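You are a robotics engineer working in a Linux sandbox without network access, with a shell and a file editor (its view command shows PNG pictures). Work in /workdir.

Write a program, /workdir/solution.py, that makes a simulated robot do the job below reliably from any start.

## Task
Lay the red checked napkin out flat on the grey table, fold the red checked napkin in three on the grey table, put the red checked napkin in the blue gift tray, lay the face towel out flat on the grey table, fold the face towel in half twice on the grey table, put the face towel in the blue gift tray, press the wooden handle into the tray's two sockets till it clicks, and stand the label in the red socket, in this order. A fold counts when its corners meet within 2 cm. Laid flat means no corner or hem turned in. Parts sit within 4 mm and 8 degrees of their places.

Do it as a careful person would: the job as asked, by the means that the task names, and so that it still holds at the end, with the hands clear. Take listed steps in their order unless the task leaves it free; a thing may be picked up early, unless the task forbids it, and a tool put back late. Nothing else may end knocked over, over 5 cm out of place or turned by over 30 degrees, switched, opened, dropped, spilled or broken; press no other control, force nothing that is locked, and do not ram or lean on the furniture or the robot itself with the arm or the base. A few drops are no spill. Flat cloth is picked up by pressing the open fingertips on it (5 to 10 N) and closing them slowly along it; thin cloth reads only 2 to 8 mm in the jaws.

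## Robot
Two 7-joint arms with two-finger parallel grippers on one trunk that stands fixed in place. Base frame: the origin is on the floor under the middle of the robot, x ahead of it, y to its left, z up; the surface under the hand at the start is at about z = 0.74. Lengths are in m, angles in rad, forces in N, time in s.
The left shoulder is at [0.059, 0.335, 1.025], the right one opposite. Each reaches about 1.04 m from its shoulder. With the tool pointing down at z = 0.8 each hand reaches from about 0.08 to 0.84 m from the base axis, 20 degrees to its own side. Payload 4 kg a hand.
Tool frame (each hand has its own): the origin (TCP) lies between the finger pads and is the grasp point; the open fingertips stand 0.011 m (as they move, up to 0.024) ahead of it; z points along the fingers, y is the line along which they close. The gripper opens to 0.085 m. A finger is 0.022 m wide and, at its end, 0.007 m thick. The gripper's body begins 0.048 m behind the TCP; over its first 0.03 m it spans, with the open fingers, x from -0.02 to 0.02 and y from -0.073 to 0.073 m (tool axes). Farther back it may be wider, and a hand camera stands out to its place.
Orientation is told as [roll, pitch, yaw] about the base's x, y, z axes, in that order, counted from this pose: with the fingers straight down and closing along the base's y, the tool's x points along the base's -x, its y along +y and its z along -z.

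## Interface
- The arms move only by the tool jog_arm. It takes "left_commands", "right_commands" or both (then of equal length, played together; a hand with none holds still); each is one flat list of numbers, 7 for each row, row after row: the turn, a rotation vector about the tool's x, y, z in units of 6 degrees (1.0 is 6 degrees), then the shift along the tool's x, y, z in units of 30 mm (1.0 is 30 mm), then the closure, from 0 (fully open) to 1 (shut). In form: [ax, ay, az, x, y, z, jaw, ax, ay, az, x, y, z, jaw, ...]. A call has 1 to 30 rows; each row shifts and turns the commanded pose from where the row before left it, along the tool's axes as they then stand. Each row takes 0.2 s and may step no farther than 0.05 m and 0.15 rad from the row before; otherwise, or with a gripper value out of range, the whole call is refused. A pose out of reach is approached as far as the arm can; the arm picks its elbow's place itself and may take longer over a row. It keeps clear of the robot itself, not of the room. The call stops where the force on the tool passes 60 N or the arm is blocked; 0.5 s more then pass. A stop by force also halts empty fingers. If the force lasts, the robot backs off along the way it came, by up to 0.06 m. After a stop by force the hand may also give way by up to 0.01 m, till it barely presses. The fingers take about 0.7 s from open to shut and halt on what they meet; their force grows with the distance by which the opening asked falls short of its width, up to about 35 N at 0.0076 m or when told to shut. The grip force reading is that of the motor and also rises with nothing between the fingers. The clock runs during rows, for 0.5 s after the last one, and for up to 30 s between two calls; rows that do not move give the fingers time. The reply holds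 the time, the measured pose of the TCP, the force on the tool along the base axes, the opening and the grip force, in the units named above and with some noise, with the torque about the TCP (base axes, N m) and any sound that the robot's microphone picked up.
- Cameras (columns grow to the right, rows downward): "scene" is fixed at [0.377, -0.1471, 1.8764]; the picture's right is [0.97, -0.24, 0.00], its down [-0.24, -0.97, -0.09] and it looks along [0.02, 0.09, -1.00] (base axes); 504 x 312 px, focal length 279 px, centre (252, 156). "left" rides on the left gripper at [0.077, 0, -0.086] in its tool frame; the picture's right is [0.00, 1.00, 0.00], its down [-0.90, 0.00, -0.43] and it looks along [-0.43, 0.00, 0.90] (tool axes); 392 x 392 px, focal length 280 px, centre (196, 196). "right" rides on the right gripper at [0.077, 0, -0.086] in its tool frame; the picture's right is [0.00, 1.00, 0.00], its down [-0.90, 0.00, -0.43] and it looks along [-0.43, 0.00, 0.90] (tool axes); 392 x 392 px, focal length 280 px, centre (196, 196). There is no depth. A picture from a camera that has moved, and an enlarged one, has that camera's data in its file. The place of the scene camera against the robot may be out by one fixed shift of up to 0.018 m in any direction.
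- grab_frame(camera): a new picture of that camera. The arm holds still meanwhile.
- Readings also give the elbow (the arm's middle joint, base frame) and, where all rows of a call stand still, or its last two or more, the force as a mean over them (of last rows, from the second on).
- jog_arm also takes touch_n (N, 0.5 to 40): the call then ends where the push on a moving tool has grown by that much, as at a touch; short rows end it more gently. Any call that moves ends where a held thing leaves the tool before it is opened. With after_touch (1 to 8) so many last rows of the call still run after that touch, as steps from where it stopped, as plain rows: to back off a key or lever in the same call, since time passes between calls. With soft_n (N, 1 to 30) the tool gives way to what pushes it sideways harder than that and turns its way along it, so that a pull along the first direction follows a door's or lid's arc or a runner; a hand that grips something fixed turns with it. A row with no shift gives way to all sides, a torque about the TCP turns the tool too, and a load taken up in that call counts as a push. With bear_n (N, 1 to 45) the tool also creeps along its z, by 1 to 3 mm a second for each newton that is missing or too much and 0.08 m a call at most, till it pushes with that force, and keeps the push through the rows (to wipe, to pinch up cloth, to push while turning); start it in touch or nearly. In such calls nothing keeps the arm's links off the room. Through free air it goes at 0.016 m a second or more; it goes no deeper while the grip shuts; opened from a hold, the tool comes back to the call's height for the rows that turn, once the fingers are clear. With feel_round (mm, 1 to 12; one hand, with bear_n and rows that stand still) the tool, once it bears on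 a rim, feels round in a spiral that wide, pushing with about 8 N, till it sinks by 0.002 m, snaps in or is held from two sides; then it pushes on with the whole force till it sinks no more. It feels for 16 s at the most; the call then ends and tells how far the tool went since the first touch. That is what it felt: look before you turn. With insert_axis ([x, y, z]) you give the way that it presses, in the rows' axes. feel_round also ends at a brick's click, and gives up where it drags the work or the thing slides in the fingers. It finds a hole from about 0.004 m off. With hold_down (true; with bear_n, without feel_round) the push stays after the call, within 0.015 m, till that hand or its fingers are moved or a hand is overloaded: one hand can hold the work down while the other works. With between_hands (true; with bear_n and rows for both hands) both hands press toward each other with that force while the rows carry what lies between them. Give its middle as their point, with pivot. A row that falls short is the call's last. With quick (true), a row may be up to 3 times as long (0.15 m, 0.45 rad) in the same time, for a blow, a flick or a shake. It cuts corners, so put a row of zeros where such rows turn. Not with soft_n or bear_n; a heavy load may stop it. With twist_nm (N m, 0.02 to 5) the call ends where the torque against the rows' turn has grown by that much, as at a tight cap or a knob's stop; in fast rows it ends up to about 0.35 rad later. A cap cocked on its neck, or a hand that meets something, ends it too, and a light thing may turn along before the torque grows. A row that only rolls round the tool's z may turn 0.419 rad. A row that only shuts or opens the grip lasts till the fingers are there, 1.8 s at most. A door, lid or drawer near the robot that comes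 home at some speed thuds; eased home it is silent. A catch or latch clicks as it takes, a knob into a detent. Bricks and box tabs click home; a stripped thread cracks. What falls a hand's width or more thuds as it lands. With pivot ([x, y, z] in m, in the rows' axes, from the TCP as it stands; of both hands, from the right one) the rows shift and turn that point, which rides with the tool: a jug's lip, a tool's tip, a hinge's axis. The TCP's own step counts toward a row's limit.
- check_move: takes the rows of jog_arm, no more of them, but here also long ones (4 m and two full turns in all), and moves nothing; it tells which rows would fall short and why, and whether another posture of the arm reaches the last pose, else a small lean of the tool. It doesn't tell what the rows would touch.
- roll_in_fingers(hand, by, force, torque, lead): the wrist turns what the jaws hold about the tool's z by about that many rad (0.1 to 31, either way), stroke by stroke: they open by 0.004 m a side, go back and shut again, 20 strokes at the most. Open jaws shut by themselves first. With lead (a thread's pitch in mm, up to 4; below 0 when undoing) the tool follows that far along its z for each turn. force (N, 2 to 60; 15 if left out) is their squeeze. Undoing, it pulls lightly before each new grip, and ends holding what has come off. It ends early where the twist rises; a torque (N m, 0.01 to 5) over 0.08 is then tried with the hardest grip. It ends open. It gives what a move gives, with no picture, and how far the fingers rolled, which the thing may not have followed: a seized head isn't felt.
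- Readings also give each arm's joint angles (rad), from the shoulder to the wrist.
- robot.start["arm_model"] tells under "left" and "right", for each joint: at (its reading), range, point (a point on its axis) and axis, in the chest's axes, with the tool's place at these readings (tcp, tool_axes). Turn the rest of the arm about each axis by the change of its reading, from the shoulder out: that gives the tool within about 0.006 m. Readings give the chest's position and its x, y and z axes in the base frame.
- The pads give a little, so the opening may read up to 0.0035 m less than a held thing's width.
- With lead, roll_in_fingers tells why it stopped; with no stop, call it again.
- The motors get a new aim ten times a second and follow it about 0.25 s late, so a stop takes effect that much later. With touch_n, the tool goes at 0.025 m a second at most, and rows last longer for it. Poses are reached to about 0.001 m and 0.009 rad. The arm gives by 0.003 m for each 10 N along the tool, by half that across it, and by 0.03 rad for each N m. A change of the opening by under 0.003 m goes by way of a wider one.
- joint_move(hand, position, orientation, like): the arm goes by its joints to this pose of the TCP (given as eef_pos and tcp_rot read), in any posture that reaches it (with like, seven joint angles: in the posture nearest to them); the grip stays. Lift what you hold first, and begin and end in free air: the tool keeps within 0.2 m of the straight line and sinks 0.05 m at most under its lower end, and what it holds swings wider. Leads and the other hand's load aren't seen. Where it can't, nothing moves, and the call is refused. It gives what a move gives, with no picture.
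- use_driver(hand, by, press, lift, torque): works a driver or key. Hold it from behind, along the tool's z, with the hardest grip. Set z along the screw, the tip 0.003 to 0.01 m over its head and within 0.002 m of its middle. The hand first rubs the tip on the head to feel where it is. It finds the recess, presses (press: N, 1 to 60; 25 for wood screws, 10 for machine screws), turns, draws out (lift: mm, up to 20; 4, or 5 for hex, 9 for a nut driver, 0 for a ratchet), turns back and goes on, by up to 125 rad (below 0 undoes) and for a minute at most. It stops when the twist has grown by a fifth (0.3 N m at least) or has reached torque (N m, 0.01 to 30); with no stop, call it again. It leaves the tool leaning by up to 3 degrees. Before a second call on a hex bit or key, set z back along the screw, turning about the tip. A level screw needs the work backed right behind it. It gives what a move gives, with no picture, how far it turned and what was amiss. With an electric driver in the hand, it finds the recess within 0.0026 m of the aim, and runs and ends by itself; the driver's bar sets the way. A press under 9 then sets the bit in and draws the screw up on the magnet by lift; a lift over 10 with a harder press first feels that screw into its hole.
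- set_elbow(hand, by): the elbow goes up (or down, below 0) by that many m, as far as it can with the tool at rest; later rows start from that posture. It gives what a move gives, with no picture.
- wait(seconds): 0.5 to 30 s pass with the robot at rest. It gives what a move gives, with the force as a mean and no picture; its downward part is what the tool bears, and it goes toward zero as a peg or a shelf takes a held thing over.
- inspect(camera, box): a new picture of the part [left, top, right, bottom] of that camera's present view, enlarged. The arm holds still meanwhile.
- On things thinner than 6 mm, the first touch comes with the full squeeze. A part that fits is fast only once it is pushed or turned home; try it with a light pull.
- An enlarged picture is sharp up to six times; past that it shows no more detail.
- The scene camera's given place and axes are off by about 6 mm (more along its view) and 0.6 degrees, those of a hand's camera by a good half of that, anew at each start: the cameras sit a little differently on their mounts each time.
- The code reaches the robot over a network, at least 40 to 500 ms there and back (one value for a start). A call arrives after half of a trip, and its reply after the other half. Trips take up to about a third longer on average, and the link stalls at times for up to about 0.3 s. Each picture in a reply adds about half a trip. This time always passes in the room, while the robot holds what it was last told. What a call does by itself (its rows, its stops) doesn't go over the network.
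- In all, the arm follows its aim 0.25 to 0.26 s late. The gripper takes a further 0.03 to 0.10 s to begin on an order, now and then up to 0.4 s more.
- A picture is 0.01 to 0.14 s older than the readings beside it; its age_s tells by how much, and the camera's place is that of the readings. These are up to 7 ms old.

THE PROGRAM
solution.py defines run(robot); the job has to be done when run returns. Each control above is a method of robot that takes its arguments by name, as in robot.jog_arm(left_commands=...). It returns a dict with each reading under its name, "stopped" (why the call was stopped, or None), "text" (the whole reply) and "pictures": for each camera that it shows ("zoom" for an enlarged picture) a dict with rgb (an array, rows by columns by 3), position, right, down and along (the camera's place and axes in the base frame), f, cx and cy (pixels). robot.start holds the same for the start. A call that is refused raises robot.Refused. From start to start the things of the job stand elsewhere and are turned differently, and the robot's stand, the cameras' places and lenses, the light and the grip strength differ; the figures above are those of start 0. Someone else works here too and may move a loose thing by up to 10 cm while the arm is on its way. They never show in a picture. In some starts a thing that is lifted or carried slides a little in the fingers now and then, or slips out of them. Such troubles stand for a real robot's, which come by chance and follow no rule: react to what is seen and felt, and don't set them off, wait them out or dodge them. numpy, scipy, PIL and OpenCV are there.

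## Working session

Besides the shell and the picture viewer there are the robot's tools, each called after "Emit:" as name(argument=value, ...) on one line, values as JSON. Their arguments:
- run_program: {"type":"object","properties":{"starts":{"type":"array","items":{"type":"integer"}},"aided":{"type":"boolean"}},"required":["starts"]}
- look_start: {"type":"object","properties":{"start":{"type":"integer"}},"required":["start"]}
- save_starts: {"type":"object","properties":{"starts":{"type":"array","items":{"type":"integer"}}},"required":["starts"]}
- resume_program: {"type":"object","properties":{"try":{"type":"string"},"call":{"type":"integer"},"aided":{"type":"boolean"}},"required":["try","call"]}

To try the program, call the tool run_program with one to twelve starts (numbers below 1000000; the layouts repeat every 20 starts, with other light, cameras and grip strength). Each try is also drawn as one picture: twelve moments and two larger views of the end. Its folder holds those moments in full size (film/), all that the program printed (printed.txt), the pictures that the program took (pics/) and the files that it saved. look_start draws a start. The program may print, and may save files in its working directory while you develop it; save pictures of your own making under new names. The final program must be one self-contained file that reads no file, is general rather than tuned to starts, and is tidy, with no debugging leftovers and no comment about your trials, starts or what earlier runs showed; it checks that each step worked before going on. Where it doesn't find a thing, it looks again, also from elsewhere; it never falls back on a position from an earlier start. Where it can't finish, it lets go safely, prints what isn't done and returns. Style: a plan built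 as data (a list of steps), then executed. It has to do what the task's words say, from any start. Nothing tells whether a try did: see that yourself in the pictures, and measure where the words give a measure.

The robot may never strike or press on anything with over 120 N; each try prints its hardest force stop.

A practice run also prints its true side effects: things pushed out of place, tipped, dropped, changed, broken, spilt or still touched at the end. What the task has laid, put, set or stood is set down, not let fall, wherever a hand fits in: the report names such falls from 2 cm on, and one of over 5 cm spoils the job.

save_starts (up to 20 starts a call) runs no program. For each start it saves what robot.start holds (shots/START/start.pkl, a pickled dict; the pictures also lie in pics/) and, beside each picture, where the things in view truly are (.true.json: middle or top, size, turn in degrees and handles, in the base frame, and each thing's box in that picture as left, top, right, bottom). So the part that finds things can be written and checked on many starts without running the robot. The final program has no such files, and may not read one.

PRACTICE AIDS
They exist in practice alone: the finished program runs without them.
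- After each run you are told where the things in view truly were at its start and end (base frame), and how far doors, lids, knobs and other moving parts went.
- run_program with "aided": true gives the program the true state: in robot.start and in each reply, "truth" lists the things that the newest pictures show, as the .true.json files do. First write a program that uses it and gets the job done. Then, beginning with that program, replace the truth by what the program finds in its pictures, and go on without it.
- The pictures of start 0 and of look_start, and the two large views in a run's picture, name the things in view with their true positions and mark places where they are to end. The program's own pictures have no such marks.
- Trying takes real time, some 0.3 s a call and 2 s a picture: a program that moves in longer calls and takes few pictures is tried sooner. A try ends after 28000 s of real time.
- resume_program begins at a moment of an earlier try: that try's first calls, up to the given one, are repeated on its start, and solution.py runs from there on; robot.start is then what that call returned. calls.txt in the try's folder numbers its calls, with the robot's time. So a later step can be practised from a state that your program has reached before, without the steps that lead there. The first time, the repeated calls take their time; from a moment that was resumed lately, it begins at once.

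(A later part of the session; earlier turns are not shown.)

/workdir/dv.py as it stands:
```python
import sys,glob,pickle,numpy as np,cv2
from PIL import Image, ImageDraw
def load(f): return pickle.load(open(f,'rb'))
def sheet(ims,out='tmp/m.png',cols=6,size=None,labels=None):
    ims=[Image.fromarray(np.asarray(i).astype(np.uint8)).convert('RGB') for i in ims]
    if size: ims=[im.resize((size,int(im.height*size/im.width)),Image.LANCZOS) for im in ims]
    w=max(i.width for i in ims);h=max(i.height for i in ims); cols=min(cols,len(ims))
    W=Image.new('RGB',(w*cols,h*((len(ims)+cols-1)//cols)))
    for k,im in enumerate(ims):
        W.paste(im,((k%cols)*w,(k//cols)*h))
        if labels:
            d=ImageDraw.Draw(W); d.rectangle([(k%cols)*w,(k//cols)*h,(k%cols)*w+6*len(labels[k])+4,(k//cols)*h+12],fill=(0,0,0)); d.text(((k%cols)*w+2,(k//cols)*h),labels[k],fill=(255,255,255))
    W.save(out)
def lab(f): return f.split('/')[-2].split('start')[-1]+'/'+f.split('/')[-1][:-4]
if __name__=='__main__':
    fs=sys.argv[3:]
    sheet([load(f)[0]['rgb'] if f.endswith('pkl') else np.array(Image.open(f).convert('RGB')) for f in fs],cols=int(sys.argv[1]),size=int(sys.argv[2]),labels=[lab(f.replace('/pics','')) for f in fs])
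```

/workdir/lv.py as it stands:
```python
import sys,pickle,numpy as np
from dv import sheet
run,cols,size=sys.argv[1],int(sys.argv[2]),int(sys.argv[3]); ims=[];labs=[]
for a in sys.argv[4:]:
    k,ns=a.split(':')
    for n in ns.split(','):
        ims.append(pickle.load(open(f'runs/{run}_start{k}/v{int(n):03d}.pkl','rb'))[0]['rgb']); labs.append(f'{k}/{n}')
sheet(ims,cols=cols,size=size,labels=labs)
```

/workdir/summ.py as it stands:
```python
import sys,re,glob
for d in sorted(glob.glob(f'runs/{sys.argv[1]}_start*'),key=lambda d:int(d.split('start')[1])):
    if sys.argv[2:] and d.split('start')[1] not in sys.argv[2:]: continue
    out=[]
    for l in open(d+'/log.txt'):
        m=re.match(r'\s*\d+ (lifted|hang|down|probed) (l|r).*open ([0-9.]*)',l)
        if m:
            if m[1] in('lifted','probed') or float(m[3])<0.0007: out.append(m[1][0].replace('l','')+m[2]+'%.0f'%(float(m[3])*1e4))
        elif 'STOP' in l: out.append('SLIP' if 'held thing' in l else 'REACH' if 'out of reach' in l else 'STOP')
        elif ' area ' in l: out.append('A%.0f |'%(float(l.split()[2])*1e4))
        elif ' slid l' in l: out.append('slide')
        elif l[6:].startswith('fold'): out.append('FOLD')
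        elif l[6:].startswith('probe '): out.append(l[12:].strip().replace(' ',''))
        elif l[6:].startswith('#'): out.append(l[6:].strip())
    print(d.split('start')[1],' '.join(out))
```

```bash
cd /workdir; python3 summ.py 030 | cut -c1-2500
```

```text
140 #step 0 bring the arms into their easy posture #step 6 calibrate the left camera #step 35 calibrate the right camera #step 93 survey the table #step 135 slide the holder out of the way slide #step 166 lay the red checked napkin out flat A127 | l30 A166 | l20 r35 A155 | r27 A168 | l30 A204 | r24 A242 | l29 r31 A180 | r24 A143 | l13 A182 | l25 r22 A207 | l16 r27 A209 | r20 A386 | l18 r18 A363 | l25 r53 A604 | #slide slide A661 | #rub19 True #rub12 True A668 | l22 r15 A655 | #slide slide A673 | #rub9 True A679 | l19 r19 A670 | #slide slide A682 | #step 769 fold the red checked napkin in three FOLD l22 r22 # hems [0.0014, 0.0014] A216 | #shape (3, 1) [-9.0, -7.0, -6.0, 6.0] 9 #top 73 #end 74 #end 75 #step 804 put the red checked napkin in the tray FOLD l33 r29 A192 | #shape (3, 1) [-14.0, -12.0, -17.0, -2.0] 12 #top 79 #end 80 #end 81 #step 859 lay the face towel out flat A373 | l0 l46 A391 | l42 r51 A464 | l42 r45 A751 | #slide slide A778 | #step 993 fold the face towel in half FOLD l40 r34 A375 | #shape (2, 1) [-6.0, -6.0, -7.0, -3.0] 10 #top 97 #step 1015 fold the face towel in half again FOLD l58 r79 A201 | #shape (2, 2) [-5.0, -0.0, 2.0, 6.0] 5 #top 99 #stack 100 #step 1044 put the face towel in the tray FOLD r109 A198 | #shape (2, 2) [-5.0, -1.0, -1.0, 9.0] 11 #top 104 #stack 105 #step 1080 towel again #step 1080 lay the face towel out flat r34 A370 | SLIP l0 r47 l32 SLIP hl1 A467 | l39 r42 A729 | #slide slide A772 | #step 1208 fold the face towel in half FOLD l39 r34 A391 | #shape (2, 1) [-3.0, -3.0, -3.0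, 12.0] 15 #top 118 #step 1229 fold the face towel in half again FOLD l80 r75 A203 | #shape (2, 2) [-5.0, 1.0, 2.0, 7.0] 5 #top 120 #stack 121 #step 1258 put the face towel in the tray FOLD r105 A202 | #shape (2, 2) [-7.0, -5.0, 5.0, 14.0] 6 #top 125 #stack 126 #step 1300 slide the holder within reach slide #step 1330 press the wooden handle into the tray's sockets r68 SLIP #failed the wooden handle slipped out of the fingers #step 1371 press the wooden handle into the tray's sockets #failed the wooden handle is not to be had from the holder #step 1426 slide the holder back to its place #step 1454 slide the mats back to their places #step 1458 take the hands clear
142 #step 0 bring the arms into their easy posture #step 7 calibrate the left camera #step 35 calibrate the right camera #step 80 survey the table #step 126 slide the holder out of the way slide #step 156 lay the red checked napkin out flat A134 | l35 A171 | l19 A318 | l19 r17 A530 | l19 r22 A664 | #slide slide A684 | #step 304 fold the red checked napkin in three FOLD l27 r22 # hems [0.0034, 0.0043] A225 | #shape (3, 1) [-10.0, -4.0, -1.0, 6.0] 8 #top 45 #end 46 #end 47 #step 340 put the red checked napkin in the tray FOLD l43 r19 r37 A188 | #shape (3, 1) [-16.0, -13.0, -19.0, 9.0] 11 #top 51 #end 52 #end 53 #step 400 lay the face towel out flat A382 | l0 SLIP l0 l2 A384 | l2 l33 SLIP hl1 A249 | l0 l29 A289 | l48 r30 SLIP hr0 A265 | l37 r36 A612 | l41 r41 A765 | #slide slide A777 | #step 618 fold the face towel in half FOLD l40 r44 A395 | #shape (2, 1) [-4.0, 2.0, -6.0, 15.0] 16 #top 76 #step 640 fold the face towel in half again FOLD l48 r75 l38 A385 | #shape (2, 1) [-1.0, 1.0, -17.0, 12.0] 22 #top 78 #failed the corners of the face towel do not meet #step 678 lay the face towel out flat l43 r74 A376 | l68 r61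 A329 | l50 r36 A428 | l40 r35 A408 | l0 r45 l22 SLIP hl0 A300 | l45 r25 A522 | l1 r2 l37 r42 A740 | #slide slide A776 | #step 954 fold the face towel in half FOLD l46 r40 A376 | #shape (2, 1) [-8.0, -6.0, -4.0, 14.0] 19 #top 99 #failed the corners of the face towel do not meet #step 977 lay the face towel out flat l42 r67 A390 | l39 r39 A337 | l1 r21 l36 SLIP hr0 A308 | l53 r35 A732 | #slide slide A771 | #step 1141 fold the face towel in half FOLD l35 r36 A382 | #shape (2, 1) [-9.0, -3.0, -4.0, 8.0] 8 #top 113 #step 1162 fold the face towel in half again FOLD l71 r72 A197 | #shape (2, 2) [-5.0, -4.0, 0.0, 6.0] 6 #top 115 #stack 116 #step 1191 put the face towel in the tray FOLD r95 A196 | #shape (2, 2) [-6.0, -5.0, -1.0, 9.0] 8 #top 120 #stack 121 #step 1227 towel again #step 1227 lay the face towel out flat r43 A318 | l40 r66 A395 | l37 r42 A748 | #slide slide A769 | #step 1338 fold the face towel in half FOLD l40 r39 A387 | #shape (2, 1) [-8.0, -3.0, -4.0, 15.0] 8 #top 134 #step 1359 fold the face towel in half again FOLD l61 r76 A195 | #shape (2, 2) [-7.0, -2.0, 1.0, 2.0] 8 #top 136 #stack 137 #step 1388 put the face towel in the tray FOLD r102 A195 | #shape (2, 2) [-6.0, -5.0, 0.0, 6.0] 6 #top 141 #stack 142 #step 1424 slide the holder within reach slide #step 1457 press the wooden handle into the tray's sockets r71 #heard ['heard: snap'] #step
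143 #step 0 bring the arms into their easy posture #step 6 calibrate the left camera #step 34 calibrate the right camera #step 91 survey the table #step 127 slide the holder out of the way slide #step 156 lay the red checked napkin out flat A134 | l39 A186 | l16 r20 A295 | l16 r25 A542 | l22 r17 A588 | #slide slide A625 | #rub11 True #rub12 True A634 | l18 r21 A569 | #slide slide A681 | #rub10 True A679 | #step 420 fold the red checked napkin in three FOLD l21 r19 # hems [0.006, 0.0088] A238 | #shape (3, 1) [-8.0, 1.0, 9.0, 9.0] 11 #top 52 #end 53 #end 54 #step 455 put the red checked napkin in the tray FOLD l53 r104 A202 | #shape (3, 1) [-15.0, -5.0, -8.0, 6.0] 10 #top 58 #end 59 #end 60 #step 505 lay the face towel out flat A381 | l2 l47 A385 | l38 r38 A611 | SLIP l0 r0 l45 r39 A760 | #slide slide A776 | #step 641 fold the face towel in half FOLD l43 r39 A385 | #shape (2, 1) [-8.0, -3.0, -4.0, 10.0] 7 #top 75 #step 661 fold the face towel in half again FOLD l58 r72 A193 | #shape (2, 2) [-6.0, -2.0, -1.0, 2.0] 5 #top 77 #stack 78 #step 689 put the face towel in the tray FOLD r98 A191 | #shape (2, 2) [-8.0, -6.0, 1.0, 3.0] 6 #top 82 #stack 83 #step 731 towel again #step 731 lay the face towel out flat r38 SLIP hr0 A207 | l0 r28 l55 SLIP A442 | l40 A341 | l42 r38 A663 | #slide slide A768 | #step 892 fold the face towel in half FOLD l32 r60 A386 | #shape (2, 1) [-6.0, -0.0, -7.0, 8.0] 9 #top 99 #step 913 fold the face towel in half again FOLD l60 r78 A204 | #shape (2, 2) [-0.0, 1.0, 2.0, 6.0] 8 #top 101 #stack 102 #step 941 put the face towel in the tray FOLD r113 A192 | #shape (2, 2) [-6.0, -6.0, -1.0, 5.0] 12 #top 106 #stack 107 #step 977 slide the holder within reach slide #step 1012 press the wooden handle into the tray's sockets r69 #heard ['heard: snap'] #step 1067 stand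 the label in the red socket r45 #step 1117 slide the holder back to its place #step 1146 slide the mats back to their places #step 1149 take the hands clear #end 1153.6
146 #step 0 bring the arms into their easy posture #step 7 calibrate the left camera #step 40 calibrate the right camera #step 106 survey the table #step 160 slide the holder out of the way slide #step 193 lay the red checked napkin out flat A128 | l34 A177 | l29 A324 | l18 r18 A523 | SLIP l21 r3 SLIP r0 r0 A516 | l19 r23 A521 | l19 r19 A631 | #slide slide A670 | #rub27 True #rub12 True A671 | l25 r25 #flip A601 | #rub28 True #rub12 True A626 | l19 r20 A651 | #slide slide A704 | #step 581 fold the red checked napkin in three FOLD l22 r24 # hems [-0.0004, 0.0011] A240 | #shape (3, 1) [-11.0, 6.0, 4.0, 20.0] 17 #top 57 #end 58 #end 59 #failed the corners of the red checked napkin do not meet #step 623 lay the red checked napkin out flat l19 r27 A329 | l32 r18 A481 | l20 r3 r0 r19 A657 | #slide slide A679 | #rub9 True #rub10 True A684 | #step 800 fold the red checked napkin in three FOLD l24 r25 # hems [0.0028, 0.0021] A234 | #shape (3, 1) [-4.0, -2.0, -2.0, 9.0] 7 #top 74 #end 75 #end 76 #step 840 put the red checked napkin in the tray FOLD l31 r26 A205 | #shape (3, 1) [-9.0, -2.0, -21.0, -7.0] 9 #top 80 #end 81 #end 82 #step 901 lay the face towel out flat A396 | l43 A515 | l42 r41 A769 | #slide slide A779 | #step 995 fold the face towel in half FOLD l33 r34 A378 | #shape (2, 1) [-7.0, -6.0, -5.0, 15.0] 18 #top 96 #failed the corners of the face towel do not meet #step 1022 lay the face towel out flat l42 r81 A379 | l29 r44 A767 | #step 1098 fold the face towel in half FOLD l39 r39 A386 | #shape (2, 1) [-5.0, -3.0, -5.0, 11.0] 11 #top 104 #step 1121 fold the face towel in half again FOLD l77 r79 A199 | #shape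 (2, 2) [-6.0, -1.0, -0.0, 6.0] 6 #top 106 #stack 107 #step 1154 put the face towel in the tray FOLD r111 A195 | #shape (2, 2) [-7.0, -6.0, 4.0, 5.0] 6 #top 111 #stack 112 #step 1195 towel again #step 1195 lay the face towel out flat r32 A303 | l39 r37 A523 | l31 r45 SLIP hl1 A378 | l47 r29 hr0 A323 | l45 r62 A735 | #slide slide A773 | #step 1396 fold the face towel in half FOLD SLIP l46 r0 r45 A380 | #shape (2, 1) [-8.0, -2.0, -2.0, -1.0] 4 #top 128 #step 1428 fold the face towel in half again FOLD l70 r105 REACH A197 | #shape (2, 2) [-7.0, -1.0, 2.0, 4.0] 9 #top 130 #stack 131 #step 1459 put the face towel in the tray FOLD r100 A192 | #shape (2, 2) [-11.0, -3.0, 2.0, 5.0] 12 #top 135 #stack 136 #step 1500 slide the holder within reach slide #step 1534 press the wooden handle into the tray's sockets r67 #heard ['heard: snap'] #step 1604 stand the label
148 #step 0 bring the arms into their easy posture #step 7 calibrate the left camera #step 43 calibrate the right camera #step 108 survey the table #step 150 slide the holder out of the way slide #step 183 lay the red checked napkin out flat A131 | l27 A164 | l23 A294 | l33 r29 A302 | l20 r21 A508 | l20 r14 A648 | #slide slide A678 | l21 r21 A624 | #slide slide A684 | #step 467 fold the red checked napkin in three FOLD l20 r18 # hems [0.0064, 0.0107] A232 | #shape (3, 1) [-9.0, 1.0, 2.0, 7.0] 8 #top 49 #end 50 #end 51 #step 508 put the red checked napkin in the tray FOLD l40 r74 A216 | #shape (3, 1) [-11.0, 2.0, -9.0, -3.0] 8 #top 55 #end 56 #end 57 #step 569 lay the face towel out flat A374 | SLIP l2 l32 A306 | l37 r32 A732 | #slide slide A772 | #step 680 fold the face towel in half FOLD l38 r38 A383 | #shape (2, 1) [-6.0, -4.0, -6.0, 8.0] 6 #top 69 #step 705 fold the face towel in half again FOLD l72 r74 A197 | #shape (2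, 2) [-4.0, -2.0, 1.0, 2.0] 4 #top 71 #stack 72 #step 739 put the face towel in the tray FOLD r96 A202 | #shape (2, 2) [-6.0, -3.0, 1.0, 15.0] 10 #top 76 #stack 77 #step 783 towel again #step 783 lay the face towel out flat r0 r58 A209 | l46 r54 A237 | l41 r53 A551 | l40 r37 A706 | #slide slide A770 | #step 981 fold the face towel in half FOLD l40 r34 A386 | #shape (2, 1) [-9.0, -0.0, -4.0, 10.0] 10 #top 94 #step 1006 fold the face towel in half again FOLD l66 r78 A194 | #shape (2, 2) [-6.0, -4.0, -0.0, 4.0] 5 #top 96 #stack 97 #step 1039 put the face towel in the tray FOLD r93 A195 | #shape (2, 2) [-7.0, -5.0, -0.0, 8.0] 6 #top 101 #stack 102 #step 1087 slide the holder within reach slide #step 1123 press the wooden handle into the tray's sockets r68 #heard ['heard: snap'] #step 1186 stand the label in the red socket r49 #step 1253 slide the holder back to its place #step 1286 slide the mats back to their places #step 1291 take the hands clear #end 1297.0
149 #step 0 bring the arms into their easy posture #step 6 calibrate the left camera #step 36 calibrate the right camera #step 92 survey the table #step 133 slide the holder out of the way slide #step 167 lay the red checked napkin out flat A131 | l21 A267 | l17 A298 | l28 r23 A309 | l24 r69 A353 | l22 r27 A595 | #slide slide A665 | #rub9 True A673 | #step 381 fold the red checked napkin in three FOLD l22 r16 # hems [0.0118, 0.02] A254 | #shape (3, 1) [1.0, 9.0, 1.0, 6.0] 8 #top 47 #end 48 #end 49 #step 418 put the red checked napkin in the tray FOLD l43 r42 A197 | #shape (3, 1) [-23.0, 3.0, -14.0, -9.0] 10 #top 53 #end 54 #end 55 #failed the corners of the red checked napkin do not meet #step 469 lay the red checked napkin out flat r15 hr0 A206 | r25 A327 | l23 r19 hl1 A224 | l21 r23 A256 | l21 r15 A467 | l16 r23 A592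 | #slide slide A644 | #rub9 True #rub12 True A665 | l20 r20 A668 | #slide slide A687 | #step 765 fold the red checked napkin in three FOLD l19 r19 # hems [0.0112, 0.0109] A217 | #shape (3, 1) [-10.0, -9.0, 1.0, 7.0] 6 #top 80 #end 81 #end 82 #step 801 put the red checked napkin in the tray FOLD l30 r27 A191 | #shape (3, 1) [-14.0, -11.0, -3.0, -2.0] 10 #top 86 #end 87 #end 88 #step 859 lay the face towel out flat A359 | l2 l22 SLIP hl0 A264 | l27 r0 r46 SLIP hl0 A355 | l34 r59 A347 | SLIP l30 r3 r70 A405 | l32 r51 A405 | l38 r38 A398 | l69 r35 A398 | l69 r56 A398 | l70 r29 A398 | l21 r27 A753 | #step 1230 fold the face towel in half FOLD l41 r31 A375 | #shape (2, 1) [-8.0, -5.0, -4.0, -4.0] 10 #top 118 #step 1252 fold the face towel in half again FOLD REACH REACH REACH A374 | #shape (2, 1) [-8.0, -5.0, -4.0, -4.0] 11 #top 120 FOLD l44 r78 l42 A358 | #shape (2, 1) [-4.0, -2.0, -19.0, -2.0] 30 #top 122 #failed the corners of the face towel do not meet #step 1319 lay the face towel out flat l83 r67 A313 | l30 r72 A382 | l42 r75 A392 | l55 r47 A385 | l32 r44 A768 | #slide slide A778 | #step 1510 fold the face towel in half FOLD SLIP l37 r8 A468 | #shape (2, 1) [26.0, 39.0, -16.0, -1.0] 40 #top 138 #failed the corners of the face towel do not meet #step 1535 lay the face towel out flat l42 r38 A368 | l48 r0 r49 A750 | #slide slide A775 | #step 1633 fold the face towel in half FOLD l42 r41 A392 | #shape (2, 1) [-4.0, -2.0, -3.0, 10.0] 12 #top 146 #step 1656 fold the face towel in half again FOLD REACH REACH l67 r77 A199 | #shape (2, 2) [-4.0, -3.0, 1.0, 7.0] 6 #top 148 #stack 149 #step 1692 put the face towel in the tray FOLD r95 A192 | #shape (2,
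153 #step 0 bring the arms into their easy posture #step 7 calibrate the left camera #step 40 calibrate the right camera #step 102 survey the table #step 134 slide the holder out of the way slide #step 166 lay the red checked napkin out flat A133 | l19 A249 | l26 r18 A261 | l25 r18 A577 | #slide slide A612 | #rub15 True A616 | l24 r22 A646 | #slide slide A692 | #rub15 True A692 | l23 r22 #flip A613 | #rub13 True A616 | l21 r22 A653 | #slide slide A699 | #step 496 fold the red checked napkin in three FOLD l20 r18 # hems [0.0018, 0.0098] A239 | #shape (3, 1) [-3.0, 3.0, -1.0, 8.0] 7 #top 58 #end 59 #end 60 #step 534 put the red checked napkin in the tray FOLD l30 r29 A195 | #shape (3, 1) [-17.0, -13.0, -11.0, 5.0] 8 #top 64 #end 65 #end 66 #step 588 lay the face towel out flat A360 | l1 SLIP l1 l0 A366 | SLIP l3 SLIP l0 l4 A368 | SLIP l11 A367 | l0 l52 A311 | l44 r41 A594 | l44 r39 A761 | #slide slide A775 | #step 827 fold the face towel in half FOLD l49 r41 A377 | #shape (2, 1) [-8.0, -6.0, -4.0, 8.0] 11 #top 90 #step 850 fold the face towel in half again FOLD l44 r83 l47 A367 | #shape (2, 1) [-5.0, -4.0, -16.0, 3.0] 15 #top 92 FOLD l43 r83 l45 A366 | #shape (2, 1) [-5.0, -3.0, -17.0, 7.0] 18 #top 94 #failed the corners of the face towel do not meet #step 932 lay the face towel out flat l76 r77 A365 | l81 r42 A384 | l47 r40 A369 | l85 r44 A380 | l88 r40 A387 | l96 r38 A394 | l88 r43 A413 | l27 r23 A423 | l41 r39 A759 | #slide slide A776 | #step 1296 fold the face towel in half FOLD l39 r46 A387 | #shape (2, 1) [-11.0, 2.0, -3.0, 13.0] 14 #top 125 #step 1320 fold the face towel in half again FOLD l110 r77 A195 | #shape (2, 2) [-6.0, -4.0, -1.0, 4.0] 6 #top 127 #stack 128 #step 1351 put the face towel in the tray FOLD r101 A189 | #shape (2, 2) [-9.0, -9.0, -2.0, 7.0] 5 #top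 132 #stack 133 #step 1391 towel again #skip #step 1391 slide the holder within reach slide #step 1425 press the wooden handle into the tray's sockets r67 SLIP #failed the wooden handle slipped out of the fingers #step 1458 press the wooden handle into the tray's sockets #failed the wooden handle is not to be had from the holder #step 1518 slide the holder back to its place #step 1548 slide the mats back to their places #step 1552 take the hands clear
154 #step 0 bring the arms into their easy posture #step 6 calibrate the left camera #step 35 calibrate the right camera #step 93 survey the table #step 131 slide the holder out of the way slide #step 162 lay the red checked napkin out flat A133 | l28 A148 | l29 A272 | l21 r16 A370 | l74 r19 A660 | #slide slide A679 | #rub14 True #rub24 True A670 | #rub20 True A669 | l23 r18 #flip A624 | #rub19 True A632 | #rub13 True A630 | l21 r19 A636 | #slide slide A686 | #rub15 True #rub11 True #rub9 True A690 | #rub9 True A694 | l21 r19 #flip A584 | #rub13 True A585 | l20 r21 A681 | #slide slide A704 | #rub11 True A696 | l24 r18 #flip A576 | l19 r22 A639 | #slide slide A681 | #rub15 True A678 | l18 r17 A666 | #slide slide A670 | l20 r17 A677 | #slide slide A700 | #step 850 fold the red checked napkin in three FOLD l15 r15 # hems [0.0085, 0.0087] A240 | #shape (3, 1) [-1.0, -0.0, 1.0, 8.0] 6 #top 90 #end 91 #end 92 #step 885 put the red checked napkin in the tray FOLD l39 r33 A226 | #shape (3, 1) [-1.0, 1.0, -15.0, 6.0] 9 #top 96 #end 97 #end 98 #step 936 lay the face towel out flat A384 | SLIP l8 A383 | l41 A401 | l45 r39 A516 | l41 r31 A759 | #slide slide A776 | #step 1092 fold the face towel in half FOLD l37 r38 A387 | #shape (2, 1) [-5.0, -4.0, -4.0, 13.0] 11 #top 118 #step 1114 fold the face towel in half again FOLD l70 r77 A201 |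 #shape (2, 2) [-7.0, 2.0, 4.0, 6.0] 5 #top 120 #stack 121 #step 1144 put the face towel in the tray FOLD r95 A190 | #shape (2, 2) [-9.0, -5.0, 0.0, 4.0] 6 #top 125 #stack 126 #step 1180 towel again #step 1180 lay the face towel out flat r45 A586 | l43 r78 A662 | #slide slide A745 | #rub30 True A746 | l42 r45 A763 | #slide slide A776 | #step 1328 fold the face towel in half FOLD l40 r41 A391 | #shape (2, 1) [-9.0, 2.0, -2.0, 13.0] 13 #top 142 #step 1349 fold the face towel in half again FOLD l62 r71 A196 | #shape (2, 2) [-10.0, -2.0, 0.0, 6.0] 8 #top 144 #stack 145 #step 1378 put the face towel in the tray FOLD r99 A196 | #shape (2, 2) [-7.0, -6.0, -5.0, 15.0] 6 #top 149 #stack 150 #step 1419 slide the holder within reach slide #step 1454 press the wooden handle into the tray's sockets r69 #heard ['heard: snap'] #step 1507 stand the label in the red socket r46 #step 1559 slide the holder back to its place #step 1590 slide the mats back to their places #step 1593 take the hands clear #end 1597.8
155 #step 0 bring the arms into their easy posture #step 7 calibrate the left camera #step 37 calibrate the right camera #step 82 survey the table #step 122 slide the holder out of the way slide #step 162 lay the red checked napkin out flat A123 | l89 A258 | l16 r16 A433 | l19 r14 A598 | #slide slide A641 | #rub42 True #rub22 True #rub9 True A661 | #rub14 True A670 | l22 r22 #flip A595 | #rub26 True #rub11 True A611 | l15 r20 A664 | #slide slide A692 | #rub10 True A690 | #step 492 fold the red checked napkin in three FOLD l20 r21 # hems [0.0066, 0.003] A231 | #shape (3, 1) [-5.0, -3.0, -1.0, 9.0] 6 #top 56 #end 57 #end 58 #step 528 put the red checked napkin in the tray FOLD l47 r40 A232 | #shape (3, 1) [6.0, 18.0, 4.0, 15.0] 43 #top 62 #end 63 #end 64 #failed the corners of the red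 checked napkin do not meet #step 578 lay the red checked napkin out flat r7 SLIP A164 | r15 A166 | l20 A85 | l21 #heard ['heard: thud'] A97 | l44 STOP A181 | l24 r24 A152 | l0 l18 A167 | l445 SLIP hl2 A181 | l34 A173 | l38 STOP A63 | STOP STOP A136 | l0 l0 l0 #failed the red checked napkin is nowhere to be seen #step 1008 lay the red checked napkin out flat #failed the red checked napkin is nowhere to be seen #step 1093 slide the holder back to its place slide #step 1123 slide the mats back to their places #step 1127 take the hands clear
156 #step 0 bring the arms into their easy posture #step 7 calibrate the left camera #step 40 calibrate the right camera #step 98 survey the table #step 146 slide the holder out of the way slide #step 188 lay the red checked napkin out flat A134 | l27 A189 | l51 r1 r16 SLIP hr6 A139 | l26 A155 | l11 SLIP hl0 A200 | l19 r34 A184 | l20 r20 A306 | l21 r25 A270 | l19 r25 A522 | l14 r28 A502 | l24 r20 A550 | l19 r23 A600 | #slide slide A613 | #rub17 True #rub9 True A615 | l24 r21 A624 | #slide slide A660 | #rub36 True A658 | #rub10 True A658 | l20 r21 A646 | #slide slide A660 | #rub36 True A659 | REACH l21 r22 #flip A599 | #rub12 True A615 | l23 r21 A674 | #slide slide A689 | #step 971 fold the red checked napkin in three FOLD l19 r22 # hems [0.0013, 0.0128] A219 | #shape (3, 1) [-8.0, -8.0, -5.0, 11.0] 7 #top 86 #end 87 #end 88 #step 1012 put the red checked napkin in the tray FOLD l30 r26 A197 | #shape (3, 1) [-15.0, -10.0, -11.0, 0.0] 7 #top 92 #end 93 #end 94 #step 1070 lay the face towel out flat A379 | SLIP l6 hl6 A380 | l1 l1 l0 A375 | SLIP l0 l42 SLIP hl0 A191 | l35 A573 | l59 r35 A624 | #slide slide A730 | #rub47 True A735 | #rub42 True A734 | l39 r40 A767 | #slide slide A777 | #step 1373 fold the face towel in half FOLD l40 r39 A387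 | #shape (2, 1) [-10.0, -0.0, -4.0, 13.0] 11 #top 125 #step 1396 fold the face towel in half again FOLD l66 r82 A192 | #shape (2, 2) [-10.0, -2.0, -1.0, 0.0] 7 #top 127 #stack 128 #step 1432 put the face towel in the tray FOLD r141 A186 | #shape (2, 2) [-8.0, -6.0, -4.0, 1.0] 5 #top 132 #stack 133 #step 1474 towel again #skip #step 1474 slide the holder within reach slide #step 1512 press the wooden handle into the tray's sockets r67 #heard ['heard: snap'] #step 1585 stand the label in the red socket r47 #step 1642 slide the holder back to its place #step 1674 slide the mats back to their places #step 1678 take the hands clear #end 1683.9
158 #step 0 bring the arms into their easy posture #step 7 calibrate the left camera #step 40 calibrate the right camera #step 99 survey the table #step 146 slide the holder out of the way slide #step 180 lay the red checked napkin out flat A127 | l16 A254 | l27 r27 A246 | l15 r16 SLIP hl0 A378 | l21 r24 A514 | l20 r23 A574 | #slide slide A623 | #rub30 True A623 | l16 r17 A571 | #slide slide A665 | #rub30 True #rub11 True A666 | #rub15 True A678 | l16 r16 #flip A552 | #rub20 True A553 | #rub13 True A555 | l21 r16 A670 | #slide slide A693 | #rub12 True #rub9 True A694 | #step 682 fold the red checked napkin in three FOLD l20 r16 # hems [0.0051, 0.0006] A230 | #shape (3, 1) [-12.0, 5.0, -2.0, 18.0] 15 #top 69 #end 70 #end 71 #failed the corners of the red checked napkin do not meet #step 723 lay the red checked napkin out flat l28 r29 A214 | l23 r18 A232 | r13 A216 | l21 r21 A236 | l19 r17 A318 | l24 r21 A496 | l15 r21 A544 | l24 r23 A626 | #slide slide A668 | #rub10 True #rub10 True A675 | #step 1070 fold the red checked napkin in three FOLD l22 r21 # hems [0.0075, -0.0017] A223 | #shape (3, 1) [-13.0, 0.0, -2.0, 10.0] 8 #top 96 #end 97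 #end 98 #step 1109 put the red checked napkin in the tray FOLD l34 r31 A190 | #shape (3, 1) [-20.0, -1.0, -11.0, 4.0] 24 #top 102 #end 103 #end 104 #failed the corners of the red checked napkin do not meet #step 1162 lay the red checked napkin out flat SLIP r0 r26 A253 | l19 r14 A308 | l19 r20 A536 | l15 r15 A555 | #slide slide A621 | #rub10 True #rub25 True #rub25 True A645 | #rub9 True #rub14 True A655 | l19 r20 A679 | #slide slide A683 | #step 1468 fold the red checked napkin in three FOLD l20 r20 # hems [0.0079, 0.0029] A229 | #shape (3, 1) [-6.0, -4.0, 3.0, 8.0] 7 #top 127 #end 128 #end 129 #step 1507 put the red checked napkin in the tray FOLD l27 r30 A210 | #shape (3, 1) [-10.0, -2.0, -4.0, 1.0] 12 #top 133 #end 134 #end 135 #step 1570 lay the face towel out flat A360 | SLIP l0 SLIP l0 l11 SLIP hl0 A369 | l92 A261 | l42 r0 r72 A491 | #failed the face towel does not come to lie flat #step 1700 slide the holder back to its place slide #step 1735 slide the mats back to their places #step 1739 take the hands clear
159 #step 0 bring the arms into their easy posture #step 7 calibrate the left camera #step 37 calibrate the right camera #step 92 survey the table #step 131 slide the holder out of the way slide #step 160 lay the red checked napkin out flat A137 | l32 A196 | l21 A252 | r83 A281 | l15 r17 A311 | l19 r72 A353 | l25 r21 A626 | #slide slide A674 | #rub13 True #rub16 True A675 | #step 415 fold the red checked napkin in three FOLD l26 r25 # hems [0.0023, 0.0132] A227 | #shape (3, 1) [-6.0, -5.0, -2.0, 8.0] 4 #top 50 #end 51 #end 52 #step 451 put the red checked napkin in the tray FOLD l29 r60 A191 | #shape (3, 1) [-12.0, -2.0, -13.0, -2.0] 11 #top 56 #end 57 #end 58 #step 501 lay the face towel out flat A360 | SLIP l4 l44 SLIP hl0 A248 | l0 l30 SLIP hl1 A232 | l52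 r52 A584 | l40 r46 A765 | #slide slide A776 | #step 650 fold the face towel in half FOLD SLIP l37 r6 hr6 #failed the face towel slipped out of the fingers #step 669 lay the face towel out flat A504 | l40 r44 A357 | l57 r40 A757 | #slide slide A773 | #step 763 fold the face towel in half FOLD l34 r27 A376 | #shape (2, 1) [-8.0, -6.0, -4.0, -0.0] 9 #top 87 #step 784 fold the face towel in half again FOLD l65 r81 A187 | #shape (2, 2) [-9.0, -7.0, -4.0, 0.0] 7 #top 89 #stack 90 #step 808 put the face towel in the tray FOLD r120 A182 | #shape (2, 2) [-13.0, -9.0, -0.0, 1.0] 9 #top 94 #stack 95 #step 850 towel again #step 850 lay the face towel out flat r0 r0 r32 A332 | l40 r54 A627 | #slide slide A723 | #rub35 True #rub40 True A726 | #rub29 True #rub33 True A731 | l40 r39 A768 | #slide slide A778 | #step 1069 fold the face towel in half FOLD l42 r47 A384 | #shape (2, 1) [-5.0, -1.0, -5.0, -1.0] 11 #top 114 #step 1090 fold the face towel in half again FOLD l68 r80 A198 | #shape (2, 2) [-2.0, -1.0, 1.0, 2.0] 7 #top 116 #stack 117 #step 1122 put the face towel in the tray FOLD r106 A191 | #shape (2, 2) [-6.0, -4.0, -0.0, 3.0] 11 #top 121 #stack 122 #step 1161 slide the holder within reach slide #step 1192 press the wooden handle into the tray's sockets r71 #heard ['heard: snap'] #step 1246 stand the label in the red socket r48 #step 1297 slide the holder back to its place #step 1327 slide the mats back to their places #step 1330 take the hands clear #end 1334.8
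```

View /workdir/runs/030_start155/film.png

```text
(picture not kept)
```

```bash
cd /workdir; for k in 140 153; do echo == $k; grep -A22 "#step.*press the wooden" runs/030_start$k/log.txt | head -24 | cut -c1-260; done; grep -n "" runs/030_start140/calls.txt | awk -F: '$1>705 && $1<730' | cut -c1-200
```

```text
== 140
 5837 #step 1330 press the wooden handle into the tray's sockets
 5844 block [0.5001, -0.4116] 179.0164 0.3527 0.1944
 5844 cmp gift tray [0.5001, -0.4116] no truth
 5848 socket 466 110 [0.4975, -0.5221] [0.4981, -0.5217] [0.4982, -0.522]
 5852 socket 486 108 [0.5005, -0.3006] [0.5009, -0.301] [0.502, -0.3011]
 5857 block [0.6188, -0.1117] -89.8138 0.3121 0.0645
 5857 cmp trimmings holder [0.611, -0.1117] no truth
 5867 gripped right t 1351.6 p [0.612, -0.137, 0.886, -1.567, -0.002, 0.0] err [1.0, -1.1, 0.0, 0.5, -2.0, 0.0] F [-0.9, -0.8, 1.1] open 0.0068 q [0.1, 0.9, -0.6, 1.2, 0.4, 1.2, 0.9]  
 5870 lifted right t 1353.4 p [0.612, -0.136, 0.921, -1.567, -0.002, 0.002] err [1.1, -0.6, -0.1, 0.5, -2.0, 2.0] F [-0.4, 0.3, -1.3] open 0.0068 q [0.1, 0.8, -0.6, 1.1, 0.4, 1.3, 1.0]  
 5895 gauge [[-108.6084, 1.1019, 138.9605], [112.5555, 0.7831, 137.8826]] [[0.0059, 0.001, -1.0], [0.0006, -0.0032, -1.0]]
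 5902 STOP stopped in row 8 (right hand): the held thing left the tool; the comma [] {'right': [0.502, -0.184, 0.977, -1.588, -0.012, 0.002]}
 5902 #failed the wooden handle slipped out of the fingers
 5905 #step 1371 press the wooden handle into the tray's sockets
 5905 drift right [-0.86, 3.14, -0.8, 4.0, 3.0, -4.0]
 5911 block [0.4999, -0.4113] 179.1934 0.3523 0.1949
 5911 cmp gift tray [0.4999, -0.4113] no truth
 5916 socket 466 114 [0.4978, -0.5218] [0.4984, -0.5215] [0.4984, -0.5218]
 5920 socket 476 114 [0.501, -0.3007] [0.5013, -0.3014] [0.5015, -0.3008]
 5926 block [0.6112, -0.1106] -89.8757 0.3106 0.0499
 5926 cmp trimmings holder [0.6108, -0.1106] no truth
 5935 gripped right t 1391.4 p [0.61, -0.134, 0.886, -1.567, 0.0, 0.0] err [-0.4, 0.5, -0.2, 1.6, 0.0, 0.0] F [0.2, 0.7, -0.4] open 0.0 q [0.1, 0.9, -0.6, 1.2, 0.4, 1.2, 0.9]  
 5946 block [0.6112, -0.1102] -89.7113 0.3097 0.0497
 5946 cmp trimmings holder [0.6108, -0.1102] no truth
 5957 gripped right t 1407.1 p [0.611, -0.133, 0.886, -1.566, 0.0, 0.005] err [-0.2, 1.2, -0.3, -0.2, 0.0, 5.0] F [-1.4, 0.7, 0.2] open 0.0 q [0.1, 0.9, -0.6, 1.2, 0.4, 1.2, 0.9]  
== 153
 5925 #step 1425 press the wooden handle into the tray's sockets
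 5932 block [0.4989, -0.4129] 179.0939 0.3524 0.1948
 5932 cmp gift tray [0.4989, -0.4129] no truth
 5938 socket 431 94 [0.4971, -0.5239] [0.4976, -0.5234] [0.4971, -0.5234]
 5943 socket 455 114 [0.5001, -0.3023] [0.5001, -0.3028] [0.5006, -0.3024]
 5949 block [0.6171, -0.1125] -90.5756 0.3103 0.0589
 5949 cmp trimmings holder [0.6122, -0.1124] no truth
 5959 gripped right t 1449.6 p [0.612, -0.136, 0.886, -1.58, 0.005, -0.005] err [0.2, 0.8, 0.2, 0.8, 5.0, -5.0] F [-1.1, 0.1, 0.0] open 0.0067 q [0.1, 0.9, -0.6, 1.2, 0.4, 1.2, 0.9]  
 5963 lifted right t 1451.6 p [0.612, -0.136, 0.922, -1.58, 0.005, -0.005] err [0.2, 0.5, 0.6, 0.8, 5.0, -5.0] F [0.0, 0.1, 0.2] open 0.0067 q [0.1, 0.8, -0.6, 1.1, 0.4, 1.3, 1.0]  
 5969 STOP stopped in row 11 (right hand): the held thing left the tool; the comm [] {'right': [0.44, -0.096, 0.925, -1.572, 0.004, -0.005]}
 5969 #failed the wooden handle slipped out of the fingers
 5972 #step 1458 press the wooden handle into the tray's sockets
 5979 block [0.4989, -0.413] 179.0932 0.3524 0.1952
 5979 cmp gift tray [0.4989, -0.413] no truth
 5983 socket 437 101 [0.4972, -0.5235] [0.4977, -0.5235] [0.4972, -0.5235]
 5987 socket 462 108 [0.5002, -0.302] [0.5004, -0.3024] [0.5007, -0.3025]
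 5993 block [0.6118, -0.1119] -90.497 0.3099 0.0486
 5993 cmp trimmings holder [0.6118, -0.1119] no truth
 6004 gripped right t 1480.6 p [0.611, -0.136, 0.886, -1.578, -0.005, 0.001] err [-0.2, -0.3, 0.0, 1.5, -5.0, 1.0] F [-0.8, 0.2, -0.5] open 0.0 q [0.1, 0.9, -0.6, 1.2, 0.5, 1.2, 0.9]  
 6016 block [0.6117, -0.112] -90.5289 0.309 0.0484
 6016 cmp trimmings holder [0.6117, -0.112] no truth
 6026 gripped right t 1496.9 p [0.612, -0.136, 0.887, -1.578, -0.001, -0.004] err [0.5, -0.1, 0.6, 2.0, -1.0, -4.0] F [-0.7, 0.1, 0.2] open 0.0 q [0.1, 0.9, -0.6, 1.2, 0.4, 1.2, 0.9]  
 6036 block [0.6115, -0.1121] -90.5366 0.309 0.0486
 6036 cmp trimmings holder [0.6115, -0.1121] no truth
706:706 1368.9 s jog_arm
707:707 1370.1 s jog_arm
708:708 1371.1 s jog_arm
709:709 1374.1 s jog_arm
710:710 1374.1 s grab_frame
711:711 1374.5 s inspect
712:712 1377.9 s jog_arm
713:713 1378.0 s inspect
714:714 1380.0 s jog_arm
715:715 1380.1 s inspect
716:716 1382.3 s jog_arm
717:717 1382.4 s grab_frame
718:718 1382.7 s inspect
719:719 1386.6 s jog_arm
720:720 1389.2 s jog_arm
721:721 1391.4 s jog_arm
722:722 1392.6 s jog_arm
723:723 1394.2 s jog_arm
724:724 1397.7 s jog_arm
725:725 1397.8 s grab_frame
726:726 1398.2 s inspect
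727:727 1402.1 s jog_arm
728:728 1404.7 s jog_arm
729:729 1407.1 s jog_arm
```

View /workdir/runs/030_start140/film.png

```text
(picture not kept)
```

```bash
cd /workdir; grep -n -A42 "#step 528" runs/030_start155/log.txt | cut -c1-230; python3 lv.py 030 4 360 155:56,59,61,62,63,64,68,70,72,74,76,78
```

```text
163: 1561 #step 528 put the red checked napkin in the tray
164- 1571 block [0.4993, -0.4148] 179.7496 0.3524 0.1954
165- 1571 cmp gift tray [0.4993, -0.4148] no truth
166- 1571 fold (0.05, -0.004, 8, 0.08) [[0.51, -0.03, 0.76, 1.62, 0.0, 0.08], [0.53, -0.25, 0.76, -4.66, 0.0, 0.08]]
167- 1583 pinch (0.05, -0.004, 8, 0.08) 0
168- 1612 touch left t 541.9 p [0.513, -0.026, 0.762, 1.621, -0.003, 0.077] err [0.1, 0.1, 2.0, 0.0, 0.0, 0.0] F [0.8, 0.9, 6.8] open 0.0512 q [0.5, 1.0, -0.2, 1.3, 0.2, 1.0, 0.7]  
169- 1612 touch right t 541.9 p [0.528, -0.25, 0.762, -4.662, -0.002, 0.072] err [0.1, -0.1, 2.1, 0.0, 0.0, 0.0] F [1.0, -0.5, 7.0] open 0.0504 q [0.3, 0.8, 0.2, 1.7, -0.2, 0.8, -1.5]  
170- 1641 shut left t 543.3 p [0.49, -0.028, 0.766, 1.619, -0.002, 0.08] err [0.3, -0.1, 2.8, 0.0, 0.0, 0.0] F [2.2, -0.5, 9.2] open 0.0054 q [0.5, 1.0, -0.3, 1.3, 0.2, 0.9, 0.7]  
171- 1641 shut right t 543.3 p [0.504, -0.25, 0.766, -4.658, 0.0, 0.073] err [0.4, 0.3, 2.6, 0.0, 0.0, 0.0] F [2.8, 1.7, 8.5] open 0.005 q [0.3, 0.8, 0.2, 1.8, -0.2, 0.7, -1.5]  
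172- 1665 lifted left t 544.4 p [0.483, -0.026, 0.771, 1.619, -0.007, 0.087] err [-3.3, 2.5, -4.1, 0.0, -5.0, 7.0] F [-0.1, -1.3, 0.2] open 0.0047 q [0.5, 0.9, -0.3, 1.3, 0.2, 1.0, 0.7]  
173- 1665 lifted right t 544.4 p [0.498, -0.252, 0.773, -4.667, -0.007, 0.08] err [-2.8, -0.7, -2.4, -9.0, -7.0, 7.0] F [0.6, 1.1, 0.6] open 0.004 q [0.3, 0.7, 0.2, 1.8, -0.2, 0.7, -1.5]  
174- 1802 hang left t 552.6 p [0.365, -0.46, 0.834, 3.131, 0.186, 0.496] err [-4.8, 1.2, -3.1, -5.5, -9.6, 2.3] F [0.5, -1.3, 0.3] open 0.0045 q [1.2, 1.2, 0.1, 0.7, -0.1, 0.8, -1.1]  
175- 1802 hang right t 552.6 p [0.591, -0.471, 0.833, -3.147, -0.011, 0.0] err [-3.3, -0.9, -3.9, -6.5, -11.0, 0.0] F [-0.3, 0.6, -1.2] open 0.004 q [-0.3, 0.8, -0.1, 1.4, 0.1, 1.0, 0.2]  
176- 1858 down left t 556.5 p [0.367, -0.401, 0.775, 3.131, 0.112, 0.283] err [-3.8, 0.9, -4.0, -5.5, -8.8, 0.9] F [1.0, -0.1, 0.4] open 0.0045 q [1.2, 1.2, 0.1, 0.6, -0.1, 1.0, -1.1]  
177- 1858 down right t 556.5 p [0.59, -0.406, 0.775, -3.147, -0.011, 0.0] err [-4.6, -0.5, -3.4, -6.5, -11.0, 0.0] F [0.1, 0.0, 0.1] open 0.004 q [-0.2, 0.8, -0.0, 1.5, 0.1, 0.8, 0.1]  
178- 1926 drift right [-2.234, -1.4549, -3.6, -6.5462, -7.0, 0.0]
179- 1944 area 0.0232 len [0.0957, 0.2801, 0.1075, 0.2685] fault [0.0243, 0.0434, 0.0434, 0.0205] mid [0.6136, -0.3768] True
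180- 1944 #shape (3, 1) [6.0, 18.0, 4.0, 15.0] 43
181- 1944 #top 62
182- 1952 #end 63
183- 1958 #end 64
184- 1958 #failed the corners of the red checked napkin do not meet
185- 1962 #step 578 lay the red checked napkin out flat
186- 1962 choice 0.1508 [[0.492, -0.371]] False 0.9531 0.05
187- 1967 pinch (0.032, 0.007, 7, 0) 0
188- 1987 touch right t 584.4 p [0.512, -0.384, 0.768, -2.115, 0.003, 0.0] err [-0.1, 0.0, 1.7, 0.0, 0.0, 0.0] F [-0.7, 0.3, 5.6] open 0.0325 q [-0.4, 0.8, -0.4, 1.8, 0.4, 0.6, 0.8]  
189- 2014 shut right t 585.8 p [0.526, -0.391, 0.769, -2.116, 0.007, 0.002] err [-0.2, 0.1, 2.3, 0.0, 0.0, 0.0] F [-1.3, 0.8, 7.7] open 0.001 q [-0.4, 0.8, -0.4, 1.8, 0.4, 0.7, 0.8]  
190- 2034 lifted right t 586.9 p [0.528, -0.393, 0.778, -2.116, 0.007, 0.002] err [-1.0, -0.7, -1.0, 0.0, 0.0, 0.0] F [-0.4, 0.2, -0.4] open 0.0007 q [-0.4, 0.8, -0.4, 1.8, 0.4, 0.7, 0.8]  
191- 2109 hang right t 590.7 p [0.451, -0.286, 1.139, -3.142, -0.003, 0.0] err [1.0, -0.7, -1.2, -0.4, -3.0, 0.0] F [1.0, -0.6, 0.0] open 0.0007 q [-0.2, 0.2, -0.4, 1.3, 0.1, 1.6, -0.2]  
192- 2149 STOP stopped in row 4 (right hand): the held thing left the tool; the comma [] {'right': [0.451, -0.286, 1.138, -3.14, -0.003, 0.0]}
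193- 2189 area 0.0164 len [0.1641, 0.1368, 0.1564, 0.099] fault [0.0195, 0.023, 0.023, 0.017] mid [0.4467, -0.2718] True
194- 2189 choice 0.1013 [[0.388, -0.209]] False 0.1 0.09
195- 2206 pinch (0.032, 0.007, 7, 0) 0
196- 2235 touch right t 618.4 p [0.405, -0.223, 0.766, -2.306, -0.003, 0.005] err [-0.1, -0.2, 2.0, 0.0, 0.0, 0.0] F [-0.8, -1.2, 6.8] open 0.0328 q [-0.0, 0.7, -0.5, 2.1, 0.7, 0.5, -0.1]  
197- 2255 shut right t 619.9 p [0.416, -0.233, 0.767, -2.304, 0.002, -0.002] err [-0.2, 0.2, 2.3, 0.0, 0.0, 0.0] F [-1.3, 1.6, 7.7] open 0.0022 q [-0.1, 0.7, -0.5, 2.1, 0.7, 0.5, -0.1]  
198- 2272 lifted right t 621.5 p [0.417, -0.236, 0.776, -2.305, -0.002, -0.004] err [-1.1, -0.9, -0.6, -1.0, -4.0, -2.0] F [-0.2, 0.2, -0.3] open 0.0015 q [-0.1, 0.7, -0.5, 2.1, 0.7, 0.5, -0.1]  
199- 2319 hang right t 625.1 p [0.45, -0.286, 1.139, -3.143, 0.002, 0.003] err [-0.2, -0.1, -0.7, -1.6, 2.0, 3.0] F [-0.7, -0.5, -0.8] open 0.0015 q [-0.4, 0.2, -0.7, 1.3, 0.2, 1.6, -0.3]  
200- 2463 drift right [2.7, 2.2886, -0.7, -0.4073, 2.0, 5.0]
201- 2476 area 0.0166 len [0.1539, 0.1482, 0.1252, 0.1196] fault [0.0263, 0.0274, 0.0274, 0.0157] mid [0.4638, -0.0103] True
202- 2476 choice 0.1081 [[0.517, -0.068]] False 0.35 0.13
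203- 2476 drift right [-2.3495, -2.2814, -1.7, 0.0, 4.0, 5.0]
204- 2492 pinch (0.032, 0.007, 7, 0) 0
205- 2521 touch left t 648.6 p [0.496, -0.052, 0.765, 0.798, 0.004, 0.012] err [-0.0, 0.1, 1.7, 0.0, 0.0, 0.0] F [-0.3, 1.0, 5.5] open 0.0316 q [0.6, 1.0, -0.2, 1.3, 0.2, 0.9, 1.5]  
```

View /workdir/tmp/m.png

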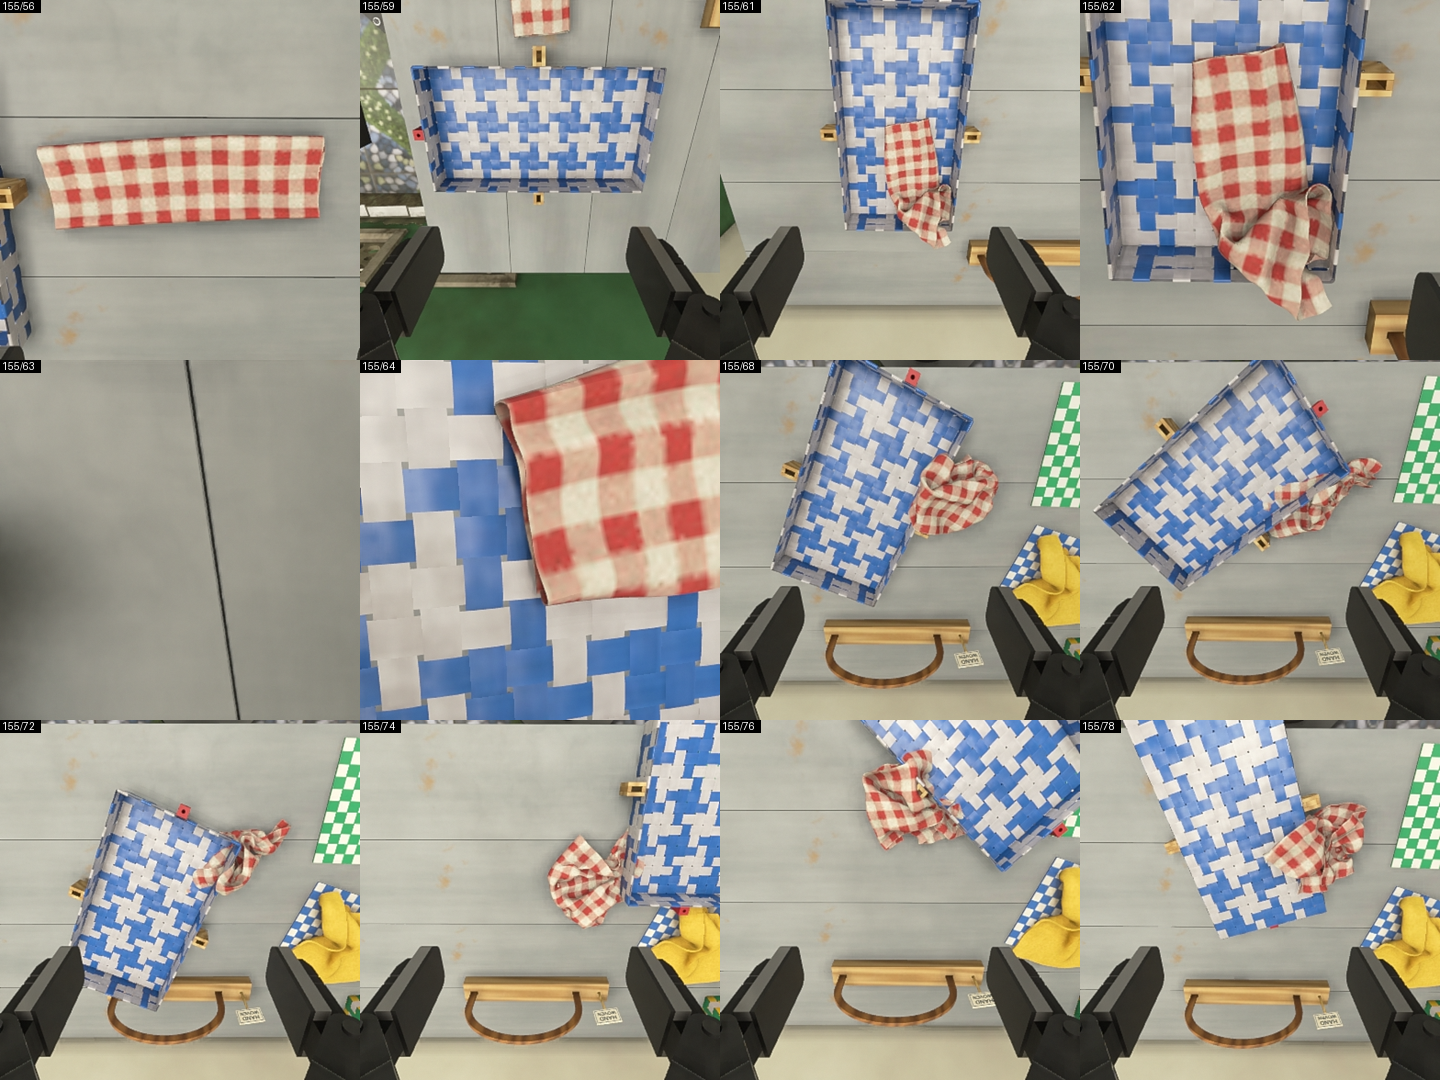

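```bash
cd /workdir; python3 t28.py 030 N
```

```text
(no output)
```

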